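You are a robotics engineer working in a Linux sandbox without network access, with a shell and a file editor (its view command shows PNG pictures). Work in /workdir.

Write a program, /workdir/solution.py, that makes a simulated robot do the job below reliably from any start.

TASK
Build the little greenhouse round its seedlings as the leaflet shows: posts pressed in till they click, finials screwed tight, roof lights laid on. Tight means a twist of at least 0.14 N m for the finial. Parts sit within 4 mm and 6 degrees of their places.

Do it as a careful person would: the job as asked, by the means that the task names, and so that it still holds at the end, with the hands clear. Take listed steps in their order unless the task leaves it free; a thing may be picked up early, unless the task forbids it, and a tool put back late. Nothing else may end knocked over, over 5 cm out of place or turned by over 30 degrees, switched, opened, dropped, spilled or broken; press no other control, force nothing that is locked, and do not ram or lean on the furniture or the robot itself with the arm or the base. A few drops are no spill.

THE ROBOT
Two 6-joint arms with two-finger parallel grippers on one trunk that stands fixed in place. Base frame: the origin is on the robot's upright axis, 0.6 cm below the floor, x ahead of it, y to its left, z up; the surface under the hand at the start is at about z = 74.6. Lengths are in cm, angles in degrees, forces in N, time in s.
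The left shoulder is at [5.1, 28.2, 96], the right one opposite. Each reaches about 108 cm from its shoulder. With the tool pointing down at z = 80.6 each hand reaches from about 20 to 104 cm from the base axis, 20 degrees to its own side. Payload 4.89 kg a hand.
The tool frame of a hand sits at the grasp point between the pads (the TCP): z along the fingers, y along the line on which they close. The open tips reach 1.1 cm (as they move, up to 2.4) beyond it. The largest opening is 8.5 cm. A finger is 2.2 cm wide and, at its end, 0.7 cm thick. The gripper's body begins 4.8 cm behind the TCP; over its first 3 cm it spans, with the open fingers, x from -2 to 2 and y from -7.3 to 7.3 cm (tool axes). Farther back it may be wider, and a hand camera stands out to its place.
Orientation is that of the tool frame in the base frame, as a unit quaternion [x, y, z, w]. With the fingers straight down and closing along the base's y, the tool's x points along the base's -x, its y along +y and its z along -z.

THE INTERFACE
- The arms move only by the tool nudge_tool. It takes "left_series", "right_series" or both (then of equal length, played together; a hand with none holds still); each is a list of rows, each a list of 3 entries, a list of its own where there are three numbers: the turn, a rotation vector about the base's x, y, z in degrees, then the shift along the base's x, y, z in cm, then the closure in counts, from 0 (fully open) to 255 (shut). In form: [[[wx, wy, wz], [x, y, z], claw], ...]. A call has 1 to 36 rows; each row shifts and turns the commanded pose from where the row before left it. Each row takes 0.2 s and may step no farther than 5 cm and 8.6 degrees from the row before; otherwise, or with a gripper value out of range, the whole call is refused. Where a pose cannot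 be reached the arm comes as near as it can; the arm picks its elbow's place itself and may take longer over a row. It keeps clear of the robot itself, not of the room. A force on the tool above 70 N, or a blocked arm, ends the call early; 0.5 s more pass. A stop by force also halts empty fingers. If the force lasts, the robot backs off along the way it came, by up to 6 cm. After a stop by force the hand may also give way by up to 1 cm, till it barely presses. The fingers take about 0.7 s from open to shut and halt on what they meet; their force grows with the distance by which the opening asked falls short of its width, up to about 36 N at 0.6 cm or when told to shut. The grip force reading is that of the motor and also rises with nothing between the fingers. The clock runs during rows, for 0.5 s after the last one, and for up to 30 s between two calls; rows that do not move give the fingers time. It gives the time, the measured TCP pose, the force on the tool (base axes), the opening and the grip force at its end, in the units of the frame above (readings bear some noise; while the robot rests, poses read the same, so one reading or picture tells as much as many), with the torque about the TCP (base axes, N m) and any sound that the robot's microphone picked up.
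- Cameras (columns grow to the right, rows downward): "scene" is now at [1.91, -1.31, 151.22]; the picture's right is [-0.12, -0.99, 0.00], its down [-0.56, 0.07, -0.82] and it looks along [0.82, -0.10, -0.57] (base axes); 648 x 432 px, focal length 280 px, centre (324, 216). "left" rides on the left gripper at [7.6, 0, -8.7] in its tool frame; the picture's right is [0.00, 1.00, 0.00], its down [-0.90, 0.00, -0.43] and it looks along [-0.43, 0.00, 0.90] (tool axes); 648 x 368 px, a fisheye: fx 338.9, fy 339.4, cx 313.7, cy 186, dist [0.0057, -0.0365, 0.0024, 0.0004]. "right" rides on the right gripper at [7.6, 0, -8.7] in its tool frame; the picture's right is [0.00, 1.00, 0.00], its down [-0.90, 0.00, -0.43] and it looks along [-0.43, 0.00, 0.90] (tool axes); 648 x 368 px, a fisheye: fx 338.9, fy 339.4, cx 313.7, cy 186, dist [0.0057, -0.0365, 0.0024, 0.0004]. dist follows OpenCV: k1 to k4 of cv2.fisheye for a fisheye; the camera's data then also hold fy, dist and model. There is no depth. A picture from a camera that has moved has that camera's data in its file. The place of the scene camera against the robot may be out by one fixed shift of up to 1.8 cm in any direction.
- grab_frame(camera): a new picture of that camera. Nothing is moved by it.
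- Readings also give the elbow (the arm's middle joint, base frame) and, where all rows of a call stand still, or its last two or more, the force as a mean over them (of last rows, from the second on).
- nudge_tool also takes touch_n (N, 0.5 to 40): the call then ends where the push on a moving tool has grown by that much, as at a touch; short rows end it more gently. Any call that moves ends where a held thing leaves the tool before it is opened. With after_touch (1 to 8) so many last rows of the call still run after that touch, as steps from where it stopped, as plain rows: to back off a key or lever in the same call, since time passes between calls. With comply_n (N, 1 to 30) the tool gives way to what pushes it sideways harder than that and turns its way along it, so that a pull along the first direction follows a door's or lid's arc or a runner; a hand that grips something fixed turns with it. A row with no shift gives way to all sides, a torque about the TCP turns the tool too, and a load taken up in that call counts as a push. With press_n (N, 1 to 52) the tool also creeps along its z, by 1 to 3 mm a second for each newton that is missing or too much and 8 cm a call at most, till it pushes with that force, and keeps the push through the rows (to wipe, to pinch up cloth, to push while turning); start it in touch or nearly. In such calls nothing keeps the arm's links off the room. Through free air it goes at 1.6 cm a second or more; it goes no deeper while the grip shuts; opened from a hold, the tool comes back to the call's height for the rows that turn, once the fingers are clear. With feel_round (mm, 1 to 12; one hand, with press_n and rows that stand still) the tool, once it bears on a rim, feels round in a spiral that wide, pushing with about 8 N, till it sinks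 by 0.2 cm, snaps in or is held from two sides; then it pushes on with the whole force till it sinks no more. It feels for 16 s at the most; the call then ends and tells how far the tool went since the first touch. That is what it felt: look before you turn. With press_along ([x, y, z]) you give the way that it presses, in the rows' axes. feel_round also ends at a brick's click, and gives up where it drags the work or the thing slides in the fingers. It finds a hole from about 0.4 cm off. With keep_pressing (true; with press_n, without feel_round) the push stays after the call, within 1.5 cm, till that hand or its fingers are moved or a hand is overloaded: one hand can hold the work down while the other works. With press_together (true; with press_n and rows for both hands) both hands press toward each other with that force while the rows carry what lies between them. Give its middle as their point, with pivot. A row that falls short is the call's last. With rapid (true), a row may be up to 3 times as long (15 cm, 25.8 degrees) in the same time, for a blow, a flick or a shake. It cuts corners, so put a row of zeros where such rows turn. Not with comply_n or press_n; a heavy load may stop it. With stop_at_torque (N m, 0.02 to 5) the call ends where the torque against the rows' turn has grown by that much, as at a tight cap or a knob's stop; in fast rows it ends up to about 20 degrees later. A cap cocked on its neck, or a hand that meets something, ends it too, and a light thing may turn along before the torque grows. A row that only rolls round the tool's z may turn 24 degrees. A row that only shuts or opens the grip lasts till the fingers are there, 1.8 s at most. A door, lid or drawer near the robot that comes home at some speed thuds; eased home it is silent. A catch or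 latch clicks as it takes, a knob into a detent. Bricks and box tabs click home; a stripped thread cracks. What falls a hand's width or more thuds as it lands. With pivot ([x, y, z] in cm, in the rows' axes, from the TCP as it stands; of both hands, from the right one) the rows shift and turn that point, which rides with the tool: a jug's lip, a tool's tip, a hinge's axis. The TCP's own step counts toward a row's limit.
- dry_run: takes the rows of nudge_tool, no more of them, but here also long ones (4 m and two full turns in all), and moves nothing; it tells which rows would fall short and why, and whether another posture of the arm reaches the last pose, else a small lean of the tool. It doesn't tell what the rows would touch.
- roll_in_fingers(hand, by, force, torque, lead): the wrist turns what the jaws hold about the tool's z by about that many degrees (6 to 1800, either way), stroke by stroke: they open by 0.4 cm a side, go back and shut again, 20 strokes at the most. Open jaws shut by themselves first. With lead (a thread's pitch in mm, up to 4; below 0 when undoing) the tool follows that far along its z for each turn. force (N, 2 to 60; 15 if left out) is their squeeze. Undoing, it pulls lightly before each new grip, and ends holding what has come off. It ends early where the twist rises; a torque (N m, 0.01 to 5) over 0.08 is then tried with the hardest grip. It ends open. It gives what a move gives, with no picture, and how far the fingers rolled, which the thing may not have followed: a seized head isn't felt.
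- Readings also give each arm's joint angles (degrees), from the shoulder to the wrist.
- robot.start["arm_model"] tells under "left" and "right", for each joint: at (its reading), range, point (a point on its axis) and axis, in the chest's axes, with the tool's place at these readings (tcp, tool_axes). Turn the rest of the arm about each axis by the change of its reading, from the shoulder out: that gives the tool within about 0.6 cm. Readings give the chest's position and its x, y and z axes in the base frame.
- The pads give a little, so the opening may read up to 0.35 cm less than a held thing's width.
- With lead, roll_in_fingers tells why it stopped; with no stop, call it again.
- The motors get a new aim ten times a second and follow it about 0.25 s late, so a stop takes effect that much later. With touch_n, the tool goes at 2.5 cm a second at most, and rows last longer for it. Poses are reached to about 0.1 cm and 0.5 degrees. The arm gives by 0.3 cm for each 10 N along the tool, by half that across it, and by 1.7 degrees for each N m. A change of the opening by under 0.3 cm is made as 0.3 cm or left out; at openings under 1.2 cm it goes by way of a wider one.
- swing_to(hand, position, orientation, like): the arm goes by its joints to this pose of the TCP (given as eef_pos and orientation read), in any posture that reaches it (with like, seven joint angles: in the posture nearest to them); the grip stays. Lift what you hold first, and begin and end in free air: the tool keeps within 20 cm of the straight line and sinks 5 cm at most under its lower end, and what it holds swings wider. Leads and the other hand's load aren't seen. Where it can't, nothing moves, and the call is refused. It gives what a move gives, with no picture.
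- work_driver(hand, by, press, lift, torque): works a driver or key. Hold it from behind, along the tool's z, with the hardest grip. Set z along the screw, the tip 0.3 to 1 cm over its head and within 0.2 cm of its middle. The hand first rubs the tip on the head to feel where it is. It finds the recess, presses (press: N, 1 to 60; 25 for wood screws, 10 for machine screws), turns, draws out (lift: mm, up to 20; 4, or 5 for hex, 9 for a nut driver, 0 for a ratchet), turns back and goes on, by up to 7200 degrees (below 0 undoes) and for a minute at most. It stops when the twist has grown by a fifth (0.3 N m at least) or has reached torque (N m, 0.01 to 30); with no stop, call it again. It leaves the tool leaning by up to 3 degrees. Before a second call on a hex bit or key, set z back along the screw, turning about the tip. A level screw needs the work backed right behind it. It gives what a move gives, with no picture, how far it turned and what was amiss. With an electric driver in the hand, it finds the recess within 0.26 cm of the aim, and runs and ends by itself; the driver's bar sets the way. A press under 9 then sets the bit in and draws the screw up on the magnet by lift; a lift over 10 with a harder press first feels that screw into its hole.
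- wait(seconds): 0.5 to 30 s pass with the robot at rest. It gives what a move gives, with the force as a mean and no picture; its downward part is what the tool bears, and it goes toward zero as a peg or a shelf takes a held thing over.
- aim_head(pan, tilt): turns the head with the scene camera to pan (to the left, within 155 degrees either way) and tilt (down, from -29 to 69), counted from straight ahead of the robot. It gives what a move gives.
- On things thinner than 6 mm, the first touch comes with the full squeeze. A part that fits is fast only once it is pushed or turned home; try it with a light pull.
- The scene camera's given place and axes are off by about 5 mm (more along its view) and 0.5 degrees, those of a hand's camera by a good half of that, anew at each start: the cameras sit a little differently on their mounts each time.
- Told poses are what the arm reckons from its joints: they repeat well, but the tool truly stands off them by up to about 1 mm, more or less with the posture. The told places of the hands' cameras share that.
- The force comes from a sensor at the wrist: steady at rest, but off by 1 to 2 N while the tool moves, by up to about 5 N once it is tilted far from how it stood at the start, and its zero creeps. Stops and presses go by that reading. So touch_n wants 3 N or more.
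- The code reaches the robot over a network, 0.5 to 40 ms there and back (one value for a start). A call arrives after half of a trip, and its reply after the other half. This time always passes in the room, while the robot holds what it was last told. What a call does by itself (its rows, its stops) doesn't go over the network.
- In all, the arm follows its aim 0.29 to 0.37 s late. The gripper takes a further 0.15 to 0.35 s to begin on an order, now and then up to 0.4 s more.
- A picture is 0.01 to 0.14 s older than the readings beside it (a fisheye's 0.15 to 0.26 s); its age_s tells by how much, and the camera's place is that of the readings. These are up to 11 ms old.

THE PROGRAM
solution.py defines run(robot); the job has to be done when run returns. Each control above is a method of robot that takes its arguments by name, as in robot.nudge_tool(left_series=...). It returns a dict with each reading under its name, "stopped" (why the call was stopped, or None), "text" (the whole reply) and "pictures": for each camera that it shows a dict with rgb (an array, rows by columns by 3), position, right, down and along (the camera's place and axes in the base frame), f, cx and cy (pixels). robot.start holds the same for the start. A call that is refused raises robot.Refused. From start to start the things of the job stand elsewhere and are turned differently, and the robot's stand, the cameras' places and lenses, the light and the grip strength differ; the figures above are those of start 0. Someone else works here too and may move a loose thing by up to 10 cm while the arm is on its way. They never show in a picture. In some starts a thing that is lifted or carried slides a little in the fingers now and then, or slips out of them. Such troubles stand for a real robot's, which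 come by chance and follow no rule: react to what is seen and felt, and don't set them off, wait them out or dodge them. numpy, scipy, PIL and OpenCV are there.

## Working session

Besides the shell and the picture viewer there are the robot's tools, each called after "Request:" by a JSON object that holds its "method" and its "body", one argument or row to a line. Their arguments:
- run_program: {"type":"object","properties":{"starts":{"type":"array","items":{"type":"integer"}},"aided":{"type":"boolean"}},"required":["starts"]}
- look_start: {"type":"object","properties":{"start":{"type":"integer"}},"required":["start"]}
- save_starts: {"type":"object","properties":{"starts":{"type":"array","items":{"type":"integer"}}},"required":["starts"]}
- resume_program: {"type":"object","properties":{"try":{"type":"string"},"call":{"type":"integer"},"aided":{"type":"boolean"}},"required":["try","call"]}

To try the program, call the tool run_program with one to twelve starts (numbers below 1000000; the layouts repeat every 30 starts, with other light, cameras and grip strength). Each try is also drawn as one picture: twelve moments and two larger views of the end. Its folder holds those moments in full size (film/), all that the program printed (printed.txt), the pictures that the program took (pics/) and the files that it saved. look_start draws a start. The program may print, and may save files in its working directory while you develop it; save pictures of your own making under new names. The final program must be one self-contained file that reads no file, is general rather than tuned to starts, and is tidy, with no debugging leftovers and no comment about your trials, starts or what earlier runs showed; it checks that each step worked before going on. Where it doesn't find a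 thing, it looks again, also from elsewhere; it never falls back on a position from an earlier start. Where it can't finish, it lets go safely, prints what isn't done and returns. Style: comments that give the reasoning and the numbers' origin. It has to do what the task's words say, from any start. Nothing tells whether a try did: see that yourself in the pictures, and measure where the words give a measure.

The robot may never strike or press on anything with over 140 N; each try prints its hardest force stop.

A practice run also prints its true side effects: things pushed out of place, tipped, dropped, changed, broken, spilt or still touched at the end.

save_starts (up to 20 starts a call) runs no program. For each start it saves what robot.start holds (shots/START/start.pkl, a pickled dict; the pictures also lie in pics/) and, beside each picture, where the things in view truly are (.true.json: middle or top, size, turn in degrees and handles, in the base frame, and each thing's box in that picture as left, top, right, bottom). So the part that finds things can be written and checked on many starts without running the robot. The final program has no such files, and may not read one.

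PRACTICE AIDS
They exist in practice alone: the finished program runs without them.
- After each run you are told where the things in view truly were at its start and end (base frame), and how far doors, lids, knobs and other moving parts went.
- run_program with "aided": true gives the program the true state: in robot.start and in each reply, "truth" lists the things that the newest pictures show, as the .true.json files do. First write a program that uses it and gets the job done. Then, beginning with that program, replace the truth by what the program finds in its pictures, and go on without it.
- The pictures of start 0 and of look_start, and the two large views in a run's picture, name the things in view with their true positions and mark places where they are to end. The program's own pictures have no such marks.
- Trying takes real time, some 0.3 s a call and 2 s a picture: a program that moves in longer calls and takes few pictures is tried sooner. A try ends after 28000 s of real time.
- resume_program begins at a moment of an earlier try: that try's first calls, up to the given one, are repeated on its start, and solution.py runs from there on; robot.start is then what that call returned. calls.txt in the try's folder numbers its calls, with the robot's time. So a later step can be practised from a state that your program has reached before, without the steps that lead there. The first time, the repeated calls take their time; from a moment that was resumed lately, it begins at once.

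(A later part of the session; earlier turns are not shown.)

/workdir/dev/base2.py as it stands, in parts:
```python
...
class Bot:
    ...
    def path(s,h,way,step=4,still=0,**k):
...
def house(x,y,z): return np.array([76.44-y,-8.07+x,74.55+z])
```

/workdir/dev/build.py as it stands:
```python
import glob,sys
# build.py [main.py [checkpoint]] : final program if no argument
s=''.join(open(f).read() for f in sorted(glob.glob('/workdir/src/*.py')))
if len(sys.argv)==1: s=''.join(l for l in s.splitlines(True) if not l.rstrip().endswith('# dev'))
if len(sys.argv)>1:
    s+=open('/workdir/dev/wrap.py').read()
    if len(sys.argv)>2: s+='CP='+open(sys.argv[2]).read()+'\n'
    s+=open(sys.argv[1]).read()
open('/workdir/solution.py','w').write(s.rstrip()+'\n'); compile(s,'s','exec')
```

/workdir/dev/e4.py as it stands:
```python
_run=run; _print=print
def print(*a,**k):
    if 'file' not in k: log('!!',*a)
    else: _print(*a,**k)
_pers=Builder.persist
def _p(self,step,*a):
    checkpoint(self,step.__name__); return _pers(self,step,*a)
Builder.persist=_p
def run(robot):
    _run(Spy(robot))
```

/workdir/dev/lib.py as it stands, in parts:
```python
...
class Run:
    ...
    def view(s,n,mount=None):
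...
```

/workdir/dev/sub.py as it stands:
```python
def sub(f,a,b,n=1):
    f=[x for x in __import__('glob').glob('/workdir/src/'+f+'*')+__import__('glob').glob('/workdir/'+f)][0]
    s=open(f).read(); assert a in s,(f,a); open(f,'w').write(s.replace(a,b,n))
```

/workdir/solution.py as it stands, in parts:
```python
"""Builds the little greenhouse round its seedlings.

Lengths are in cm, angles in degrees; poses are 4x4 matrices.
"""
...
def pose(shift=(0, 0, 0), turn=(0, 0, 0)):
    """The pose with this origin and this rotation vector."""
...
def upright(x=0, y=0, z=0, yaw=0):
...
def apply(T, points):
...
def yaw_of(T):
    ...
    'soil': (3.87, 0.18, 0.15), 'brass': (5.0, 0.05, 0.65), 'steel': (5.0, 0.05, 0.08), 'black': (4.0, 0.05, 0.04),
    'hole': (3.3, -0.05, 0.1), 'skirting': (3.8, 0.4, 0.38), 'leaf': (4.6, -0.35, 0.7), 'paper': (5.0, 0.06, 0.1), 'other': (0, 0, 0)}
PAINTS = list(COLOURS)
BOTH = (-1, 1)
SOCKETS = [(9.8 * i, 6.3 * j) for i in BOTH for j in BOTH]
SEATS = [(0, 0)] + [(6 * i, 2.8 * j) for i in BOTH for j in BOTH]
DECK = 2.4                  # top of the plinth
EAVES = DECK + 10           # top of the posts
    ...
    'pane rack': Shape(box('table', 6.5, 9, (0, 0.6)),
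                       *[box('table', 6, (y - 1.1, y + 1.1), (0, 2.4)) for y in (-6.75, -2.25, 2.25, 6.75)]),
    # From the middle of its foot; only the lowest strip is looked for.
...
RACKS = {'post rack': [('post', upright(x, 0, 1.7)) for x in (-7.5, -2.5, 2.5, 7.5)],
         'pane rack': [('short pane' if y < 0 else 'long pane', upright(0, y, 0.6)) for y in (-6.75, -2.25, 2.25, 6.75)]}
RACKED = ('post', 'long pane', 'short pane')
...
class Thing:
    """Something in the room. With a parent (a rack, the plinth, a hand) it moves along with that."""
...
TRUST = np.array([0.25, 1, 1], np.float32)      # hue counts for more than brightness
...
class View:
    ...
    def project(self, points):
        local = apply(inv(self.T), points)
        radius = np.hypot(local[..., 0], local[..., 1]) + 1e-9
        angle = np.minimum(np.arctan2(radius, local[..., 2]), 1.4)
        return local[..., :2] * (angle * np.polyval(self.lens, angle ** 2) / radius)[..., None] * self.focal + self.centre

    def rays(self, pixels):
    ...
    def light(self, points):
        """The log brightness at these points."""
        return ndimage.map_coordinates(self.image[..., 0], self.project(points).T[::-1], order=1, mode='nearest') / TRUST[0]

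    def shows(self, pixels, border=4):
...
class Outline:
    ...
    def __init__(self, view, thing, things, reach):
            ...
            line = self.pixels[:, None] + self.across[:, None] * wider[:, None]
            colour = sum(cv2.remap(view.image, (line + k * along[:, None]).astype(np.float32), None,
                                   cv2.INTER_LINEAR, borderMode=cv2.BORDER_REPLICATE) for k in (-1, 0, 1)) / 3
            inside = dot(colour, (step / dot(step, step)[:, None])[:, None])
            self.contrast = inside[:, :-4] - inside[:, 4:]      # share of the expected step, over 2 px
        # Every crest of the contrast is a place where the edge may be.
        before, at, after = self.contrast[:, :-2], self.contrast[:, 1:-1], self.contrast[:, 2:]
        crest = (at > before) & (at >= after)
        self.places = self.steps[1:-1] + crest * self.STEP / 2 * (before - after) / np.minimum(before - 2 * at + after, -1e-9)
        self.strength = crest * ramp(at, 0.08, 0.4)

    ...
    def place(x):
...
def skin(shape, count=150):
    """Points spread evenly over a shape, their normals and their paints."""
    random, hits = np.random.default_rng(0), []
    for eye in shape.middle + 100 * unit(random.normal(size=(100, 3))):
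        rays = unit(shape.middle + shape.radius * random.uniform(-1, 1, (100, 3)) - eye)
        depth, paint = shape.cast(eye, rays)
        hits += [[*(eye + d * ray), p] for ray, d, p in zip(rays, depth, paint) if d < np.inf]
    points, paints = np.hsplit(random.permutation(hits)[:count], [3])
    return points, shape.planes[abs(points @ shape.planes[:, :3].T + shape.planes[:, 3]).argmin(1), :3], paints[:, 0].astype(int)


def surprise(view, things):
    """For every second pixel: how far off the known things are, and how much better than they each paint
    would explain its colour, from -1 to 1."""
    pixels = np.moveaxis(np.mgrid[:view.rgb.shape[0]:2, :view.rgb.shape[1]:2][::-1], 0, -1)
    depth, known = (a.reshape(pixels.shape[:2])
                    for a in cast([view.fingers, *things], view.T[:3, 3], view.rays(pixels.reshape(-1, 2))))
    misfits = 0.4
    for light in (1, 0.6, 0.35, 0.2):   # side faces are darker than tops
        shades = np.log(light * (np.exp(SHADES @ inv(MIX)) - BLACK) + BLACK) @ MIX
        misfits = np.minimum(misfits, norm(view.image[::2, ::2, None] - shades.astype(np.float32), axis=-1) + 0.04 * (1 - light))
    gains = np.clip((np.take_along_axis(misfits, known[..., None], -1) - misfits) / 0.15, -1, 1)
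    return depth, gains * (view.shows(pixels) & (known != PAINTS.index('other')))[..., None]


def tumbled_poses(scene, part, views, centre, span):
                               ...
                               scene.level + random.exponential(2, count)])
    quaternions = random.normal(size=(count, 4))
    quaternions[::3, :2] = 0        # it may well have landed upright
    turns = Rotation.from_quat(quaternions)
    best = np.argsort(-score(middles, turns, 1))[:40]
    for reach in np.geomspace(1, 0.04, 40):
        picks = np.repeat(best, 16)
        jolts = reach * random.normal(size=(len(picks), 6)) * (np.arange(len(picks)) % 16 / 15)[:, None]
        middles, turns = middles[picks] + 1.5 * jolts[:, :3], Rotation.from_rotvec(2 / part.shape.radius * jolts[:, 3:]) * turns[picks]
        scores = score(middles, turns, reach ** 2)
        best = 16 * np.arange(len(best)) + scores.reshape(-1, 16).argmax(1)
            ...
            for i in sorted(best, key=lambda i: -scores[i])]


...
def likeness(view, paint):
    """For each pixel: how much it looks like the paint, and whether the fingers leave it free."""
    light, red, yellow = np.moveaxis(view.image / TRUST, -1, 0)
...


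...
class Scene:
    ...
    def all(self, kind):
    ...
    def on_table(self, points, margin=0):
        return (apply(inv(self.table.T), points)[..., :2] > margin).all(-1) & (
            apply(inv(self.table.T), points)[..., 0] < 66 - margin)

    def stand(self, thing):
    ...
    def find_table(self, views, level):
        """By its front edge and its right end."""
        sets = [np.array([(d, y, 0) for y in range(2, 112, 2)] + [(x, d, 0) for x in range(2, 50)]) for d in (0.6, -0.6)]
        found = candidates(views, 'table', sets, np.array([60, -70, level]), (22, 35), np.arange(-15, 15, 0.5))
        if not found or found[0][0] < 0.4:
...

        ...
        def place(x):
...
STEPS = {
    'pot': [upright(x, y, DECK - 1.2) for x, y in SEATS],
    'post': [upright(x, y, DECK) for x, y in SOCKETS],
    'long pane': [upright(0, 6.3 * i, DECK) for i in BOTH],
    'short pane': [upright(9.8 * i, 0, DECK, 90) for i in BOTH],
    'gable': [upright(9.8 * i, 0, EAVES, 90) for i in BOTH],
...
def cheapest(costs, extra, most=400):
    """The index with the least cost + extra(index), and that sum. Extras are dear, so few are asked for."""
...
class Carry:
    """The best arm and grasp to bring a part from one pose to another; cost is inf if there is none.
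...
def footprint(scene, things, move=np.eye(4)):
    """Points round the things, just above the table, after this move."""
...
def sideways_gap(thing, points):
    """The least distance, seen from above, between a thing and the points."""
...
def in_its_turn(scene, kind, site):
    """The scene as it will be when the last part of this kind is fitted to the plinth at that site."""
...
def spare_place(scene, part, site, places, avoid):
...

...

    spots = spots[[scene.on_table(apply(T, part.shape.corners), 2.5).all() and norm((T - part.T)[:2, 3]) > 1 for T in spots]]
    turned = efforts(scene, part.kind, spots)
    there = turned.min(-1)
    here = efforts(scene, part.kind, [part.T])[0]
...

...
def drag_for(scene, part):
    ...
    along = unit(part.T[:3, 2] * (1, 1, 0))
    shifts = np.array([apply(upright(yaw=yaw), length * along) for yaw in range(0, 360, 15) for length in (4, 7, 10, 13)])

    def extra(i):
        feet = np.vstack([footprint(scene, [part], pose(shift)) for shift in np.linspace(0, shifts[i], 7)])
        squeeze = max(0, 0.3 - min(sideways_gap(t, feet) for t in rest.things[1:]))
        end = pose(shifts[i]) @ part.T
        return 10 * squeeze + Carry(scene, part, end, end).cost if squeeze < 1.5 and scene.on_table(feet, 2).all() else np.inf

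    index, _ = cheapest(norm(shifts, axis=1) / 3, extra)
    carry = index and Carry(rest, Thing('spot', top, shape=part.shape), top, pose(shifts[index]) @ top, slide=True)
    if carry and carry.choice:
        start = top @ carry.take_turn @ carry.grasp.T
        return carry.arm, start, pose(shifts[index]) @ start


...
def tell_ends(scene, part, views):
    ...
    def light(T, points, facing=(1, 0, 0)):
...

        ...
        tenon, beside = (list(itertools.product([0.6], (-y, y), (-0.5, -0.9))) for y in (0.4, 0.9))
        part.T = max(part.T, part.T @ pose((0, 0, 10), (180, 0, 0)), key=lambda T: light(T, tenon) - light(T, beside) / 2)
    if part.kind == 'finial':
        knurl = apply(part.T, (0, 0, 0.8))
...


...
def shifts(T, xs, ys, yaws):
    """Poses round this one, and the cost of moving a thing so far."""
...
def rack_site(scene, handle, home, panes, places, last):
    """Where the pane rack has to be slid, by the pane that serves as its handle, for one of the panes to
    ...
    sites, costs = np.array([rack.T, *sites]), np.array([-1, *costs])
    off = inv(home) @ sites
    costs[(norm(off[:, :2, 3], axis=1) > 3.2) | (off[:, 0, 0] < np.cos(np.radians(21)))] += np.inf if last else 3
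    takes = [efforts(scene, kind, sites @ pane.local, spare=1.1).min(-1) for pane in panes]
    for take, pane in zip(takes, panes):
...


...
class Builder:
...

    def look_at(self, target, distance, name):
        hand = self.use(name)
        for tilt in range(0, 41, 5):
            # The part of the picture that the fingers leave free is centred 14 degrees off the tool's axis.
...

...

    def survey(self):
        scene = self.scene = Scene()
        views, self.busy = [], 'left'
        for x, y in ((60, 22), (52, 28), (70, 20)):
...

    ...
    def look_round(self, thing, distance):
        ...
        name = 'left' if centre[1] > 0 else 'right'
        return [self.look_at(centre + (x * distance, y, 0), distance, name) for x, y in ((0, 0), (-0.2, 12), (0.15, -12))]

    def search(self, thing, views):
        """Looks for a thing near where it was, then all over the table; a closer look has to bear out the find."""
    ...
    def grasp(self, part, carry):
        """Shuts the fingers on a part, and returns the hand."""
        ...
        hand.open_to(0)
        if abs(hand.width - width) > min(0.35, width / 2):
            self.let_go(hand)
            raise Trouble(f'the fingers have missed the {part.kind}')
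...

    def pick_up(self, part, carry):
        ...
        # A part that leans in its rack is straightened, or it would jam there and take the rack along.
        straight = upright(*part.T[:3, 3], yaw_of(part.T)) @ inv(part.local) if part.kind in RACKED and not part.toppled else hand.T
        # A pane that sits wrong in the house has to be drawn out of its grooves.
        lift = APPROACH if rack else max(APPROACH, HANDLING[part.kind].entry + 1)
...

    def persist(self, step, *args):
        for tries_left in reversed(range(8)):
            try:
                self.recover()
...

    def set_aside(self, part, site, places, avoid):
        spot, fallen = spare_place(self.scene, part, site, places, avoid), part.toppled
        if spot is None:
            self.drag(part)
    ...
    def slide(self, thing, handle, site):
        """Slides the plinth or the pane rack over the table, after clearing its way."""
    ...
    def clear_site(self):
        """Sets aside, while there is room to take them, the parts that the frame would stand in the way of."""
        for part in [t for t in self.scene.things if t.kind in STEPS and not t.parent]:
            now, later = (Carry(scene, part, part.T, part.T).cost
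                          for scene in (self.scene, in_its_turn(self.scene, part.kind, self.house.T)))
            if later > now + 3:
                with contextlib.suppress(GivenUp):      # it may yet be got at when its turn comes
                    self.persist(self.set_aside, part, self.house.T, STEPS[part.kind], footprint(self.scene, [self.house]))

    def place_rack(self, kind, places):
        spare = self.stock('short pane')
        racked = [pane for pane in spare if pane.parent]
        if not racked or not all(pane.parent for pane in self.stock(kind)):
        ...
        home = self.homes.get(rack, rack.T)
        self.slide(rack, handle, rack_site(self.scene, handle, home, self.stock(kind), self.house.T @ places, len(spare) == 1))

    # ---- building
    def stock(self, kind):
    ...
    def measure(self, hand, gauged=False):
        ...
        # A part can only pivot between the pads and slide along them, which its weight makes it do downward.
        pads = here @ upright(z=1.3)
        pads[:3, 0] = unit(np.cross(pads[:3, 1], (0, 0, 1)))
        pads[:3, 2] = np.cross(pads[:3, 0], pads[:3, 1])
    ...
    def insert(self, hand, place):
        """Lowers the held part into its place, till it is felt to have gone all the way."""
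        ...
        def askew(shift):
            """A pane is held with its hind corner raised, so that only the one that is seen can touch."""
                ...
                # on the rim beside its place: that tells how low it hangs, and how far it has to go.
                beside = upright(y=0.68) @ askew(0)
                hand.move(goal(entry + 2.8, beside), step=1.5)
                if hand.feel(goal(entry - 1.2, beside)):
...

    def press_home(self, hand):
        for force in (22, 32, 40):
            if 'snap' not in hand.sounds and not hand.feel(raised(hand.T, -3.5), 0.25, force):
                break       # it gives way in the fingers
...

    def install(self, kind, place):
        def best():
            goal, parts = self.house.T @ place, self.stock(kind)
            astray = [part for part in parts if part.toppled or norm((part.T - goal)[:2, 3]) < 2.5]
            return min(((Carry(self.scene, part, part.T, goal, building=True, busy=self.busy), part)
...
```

```bash
cd /workdir && python - <<'EOF'
import sys,re,glob; sys.path.insert(0,'dev')
from sub import sub
sub('00','''"""Builds the little greenhouse round its seedlings.

Lengths''','''"""Builds the little greenhouse round its seedlings, in the leaflet's order: pots, posts, long panes,
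short panes, gables, ridge beam, finials, roof lights.

The hand cameras first map the table: things are found by their colour, and measured by fitting the
outlines of solid models to the pictures. The plinth is slid to where the arms reach all its places.
Then each part is looked at again, taken, measured against the house in one picture, and lowered by
touch. A post has to be heard to click and a finial felt to get tight; every other part is looked at
in its place. After a step that fails, the part is put back or found again and the step is repeated.

Lengths''')
sub('20',"""    'hole': (3.3, -0.05, 0.1), 'skirting': (3.8, 0.4, 0.38), 'leaf': (4.6, -0.35, 0.7), 'paper': (5.0, 0.06, 0.1), 'other': (0, 0, 0)}""",
"""    'hole': (3.3, -0.05, 0.1), 'skirting': (3.8, 0.4, 0.38), 'leaf': (4.6, -0.35, 0.7), 'paper': (5.0, 0.06, 0.1),
    'other': (0, 0, 0)}""")
sub('20',"""         'pane rack': [('short pane' if y < 0 else 'long pane', upright(0, y, 0.6)) for y in (-6.75, -2.25, 2.25, 6.75)]}""",
"""         'pane rack': [('short pane' if y < 0 else 'long pane', upright(0, y, 0.6)) for y in SLOTS]}""")
sub('20',"(0, 2.4)) for y in (-6.75, -2.25, 2.25, 6.75)]),","(0, 2.4)) for y in SLOTS]),")
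sub('20',"""SOCKETS = [(9.8 * i, 6.3 * j) for i in BOTH for j in BOTH]
SEATS = [(0, 0)] + [(6 * i, 2.8 * j) for i in BOTH for j in BOTH]
""","""SOCKETS = [(9.8 * i, 6.3 * j) for i in BOTH for j in BOTH]              # for the posts
SEATS = [(0, 0)] + [(6 * i, 2.8 * j) for i in BOTH for j in BOTH]       # for the pots
SLOTS = (-6.75, -2.25, 2.25, 6.75)                                      # in the pane rack
""")
sub('30',"""        return local[..., :2] * (angle * np.polyval(self.lens, angle ** 2) / radius)[..., None] * self.focal + self.centre
""","""        scale = angle * np.polyval(self.lens, angle ** 2) / radius
        return local[..., :2] * scale[..., None] * self.focal + self.centre
""")
sub('30',"""        return ndimage.map_coordinates(self.image[..., 0], self.project(points).T[::-1], order=1, mode='nearest') / TRUST[0]
""","""        pixels = self.project(points).T[::-1]
        return ndimage.map_coordinates(self.image[..., 0], pixels, order=1, mode='nearest') / TRUST[0]
""")
sub('30',"""        self.places = self.steps[1:-1] + crest * self.STEP / 2 * (before - after) / np.minimum(before - 2 * at + after, -1e-9)
""","""        vertex = (before - after) / np.minimum(before - 2 * at + after, -1e-9) / 2      # of a parabola through them
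        self.places = self.steps[1:-1] + crest * self.STEP * vertex
""")
sub('35',"""    return points, shape.planes[abs(points @ shape.planes[:, :3].T + shape.planes[:, 3]).argmin(1), :3], paints[:, 0].astype(int)
""","""    faces = abs(points @ shape.planes[:, :3].T + shape.planes[:, 3]).argmin(1)
    return points, shape.planes[faces, :3], paints[:, 0].astype(int)
""")
sub('35',"""        misfits = np.minimum(misfits, norm(view.image[::2, ::2, None] - shades.astype(np.float32), axis=-1) + 0.04 * (1 - light))
""","""        misfit = norm(view.image[::2, ::2, None] - shades.astype(np.float32), axis=-1)
        misfits = np.minimum(misfits, misfit + 0.04 * (1 - light))
""")
sub('35',"""        middles, turns = middles[picks] + 1.5 * jolts[:, :3], Rotation.from_rotvec(2 / part.shape.radius * jolts[:, 3:]) * turns[picks]
""","""        middles = middles[picks] + 1.5 * jolts[:, :3]
        turns = Rotation.from_rotvec(2 / part.shape.radius * jolts[:, 3:]) * turns[picks]
""")
sub('40',"""        sets = [np.array([(d, y, 0) for y in range(2, 112, 2)] + [(x, d, 0) for x in range(2, 50)]) for d in (0.6, -0.6)]
""","""        sets = [np.array([(inward, y, 0) for y in range(2, 112, 2)] + [(x, inward, 0) for x in range(2, 50)])
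                for inward in (0.6, -0.6)]
""")
sub('40',"""        return (apply(inv(self.table.T), points)[..., :2] > margin).all(-1) & (
            apply(inv(self.table.T), points)[..., 0] < 66 - margin)
""","""        local = apply(inv(self.table.T), points)
        return (local[..., :2] > margin).all(-1) & (local[..., 0] < 66 - margin)
""")
sub('60',"""    spots = spots[[scene.on_table(apply(T, part.shape.corners), 2.5).all() and norm((T - part.T)[:2, 3]) > 1 for T in spots]]
""","""    spots = spots[[scene.on_table(apply(T, part.shape.corners), 2.5).all() and norm((T - part.T)[:2, 3]) > 1
                   for T in spots]]
""")
sub('60',"""    shifts = np.array([apply(upright(yaw=yaw), length * along) for yaw in range(0, 360, 15) for length in (4, 7, 10, 13)])

    def extra(i):
        feet = np.vstack([footprint(scene, [part], pose(shift)) for shift in np.linspace(0, shifts[i], 7)])
        squeeze = max(0, 0.3 - min(sideways_gap(t, feet) for t in rest.things[1:]))
        end = pose(shifts[i]) @ part.T
        return 10 * squeeze + Carry(scene, part, end, end).cost if squeeze < 1.5 and scene.on_table(feet, 2).all() else np.inf

    index, _ = cheapest(norm(shifts, axis=1) / 3, extra)
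    carry = index and Carry(rest, Thing('spot', top, shape=part.shape), top, pose(shifts[index]) @ top, slide=True)
    if carry and carry.choice:
        start = top @ carry.take_turn @ carry.grasp.T
        return carry.arm, start, pose(shifts[index]) @ start
""","""    ways = np.array([apply(upright(yaw=yaw), far * along) for yaw in range(0, 360, 15) for far in (4, 7, 10, 13)])

    def extra(i):
        feet = np.vstack([footprint(scene, [part], pose(shift)) for shift in np.linspace(0, ways[i], 7)])
        squeeze = max(0, 0.3 - min(sideways_gap(t, feet) for t in rest.things[1:]))
        if squeeze >= 1.5 or not scene.on_table(feet, 2).all():
            return np.inf
        end = pose(ways[i]) @ part.T
        return 10 * squeeze + Carry(scene, part, end, end).cost

    index, _ = cheapest(norm(ways, axis=1) / 3, extra)
    carry = index and Carry(rest, Thing('spot', top, shape=part.shape), top, pose(ways[index]) @ top, slide=True)
    if carry and carry.choice:
        start = top @ carry.take_turn @ carry.grasp.T
        return carry.arm, start, pose(ways[index]) @ start
""")
sub('60',"""        part.T = max(part.T, part.T @ pose((0, 0, 10), (180, 0, 0)), key=lambda T: light(T, tenon) - light(T, beside) / 2)
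""","""        swapped = part.T @ pose((0, 0, 10), (180, 0, 0))
        part.T = max(part.T, swapped, key=lambda T: light(T, tenon) - light(T, beside) / 2)
""")
sub('70',"""        return [self.look_at(centre + (x * distance, y, 0), distance, name) for x, y in ((0, 0), (-0.2, 12), (0.15, -12))]
""","""        return [self.look_at(centre + (x * distance, y, 0), distance, name)
                for x, y in ((0, 0), (-0.2, 12), (0.15, -12))]
""")
sub('70',"""        straight = upright(*part.T[:3, 3], yaw_of(part.T)) @ inv(part.local) if part.kind in RACKED and not part.toppled else hand.T
""","""        straight = hand.T
        if part.kind in RACKED and not part.toppled:
            straight = upright(*part.T[:3, 3], yaw_of(part.T)) @ inv(part.local)
""")
sub('70',"""        for part in [t for t in self.scene.things if t.kind in STEPS and not t.parent]:
            now, later = (Carry(scene, part, part.T, part.T).cost
                          for scene in (self.scene, in_its_turn(self.scene, part.kind, self.house.T)))
""","""        site, ground = self.house.T, footprint(self.scene, [self.house])
        for part in [t for t in self.scene.things if t.kind in STEPS and not t.parent]:
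            now, later = (Carry(scene, part, part.T, part.T).cost
                          for scene in (self.scene, in_its_turn(self.scene, part.kind, site)))
""")
sub('70',"self.persist(self.set_aside, part, self.house.T, STEPS[part.kind], footprint(self.scene, [self.house]))","self.persist(self.set_aside, part, site, STEPS[part.kind], ground)")
sub('70',"""        self.slide(rack, handle, rack_site(self.scene, handle, home, self.stock(kind), self.house.T @ places, len(spare) == 1))
""","""        site = rack_site(self.scene, handle, home, self.stock(kind), self.house.T @ places, len(spare) == 1)
        self.slide(rack, handle, site)
""")
sub('70',"""    def place_rack(self, kind, places):
""","""    def place_rack(self, kind, places):
        \"\"\"Brings the next pane within reach. A short pane is the rack's handle, since those stay in it longest.\"\"\"
""")
sub('60',"""    off = inv(home) @ sites
""","""    off = inv(home) @ sites
    # The 5 cm and 30 degrees that it may end out of place, less what a slide may miss by.
""")
sub('70',"""    def press_home(self, hand):
""","""    def press_home(self, hand):
        \"\"\"Presses no harder than it takes; a push fit may want anything up to about 40 N.\"\"\"
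""")
sub('70',"""    def persist(self, step, *args):
""","""    def persist(self, step, *args):
        \"\"\"Does a step, clearing up and starting afresh whenever it fails.\"\"\"
""")
sub('70',"""    def install(self, kind, place):
        def best():
""","""    def install(self, kind, place):
        \"\"\"Fills a place with the handiest part; one that has fallen, or sits badly there, comes first.\"\"\"
        def best():
""")
sub('70',"""    def survey(self):
""","""    def survey(self):
        \"\"\"Finds the table from over its front edge, then everything on it.\"\"\"
""")
sub('70',"""    def look_at(self, target, distance, name):
""","""    def look_at(self, target, distance, name):
        \"\"\"A picture from above, or at a slant where the arm is too short for that.\"\"\"
""")
sub('70',"""    def set_aside(self, part, site, places, avoid):
""","""    def set_aside(self, part, site, places, avoid):
        \"\"\"Puts a part where it is out of the way, and easier to take next time.\"\"\"
""")
sub('70',"""        if abs(hand.width - width) > min(0.35, width / 2):
""","""        if abs(hand.width - width) > min(0.35, width / 2):      # the pads give by up to 0.35
""")
sub('70',"""        pads = here @ upright(z=1.3)
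""","""        pads = here @ upright(z=1.3)        # about where they pinch
""")
sub('70',"""                beside = upright(y=0.68) @ askew(0)
""","""                beside = upright(y=0.68) @ askew(0)     # a post's top is solid from 0.3 to 0.9 off its axis
""")
sub('40','''    """For each pixel: how much it looks like the paint, and whether the fingers leave it free."""''','''    """For each pixel: how much it looks like the paint, and whether the fingers leave it free. The limits
    lie between that paint's colour and those nearest to it."""''')
EOF
python dev/build.py && awk 'length>120{print FILENAME": "FNR": "length": "$0}' solution.py; python dev/build.py dev/e4.py; cp -r src /tmp/src_031
```

```text
(no output)
```

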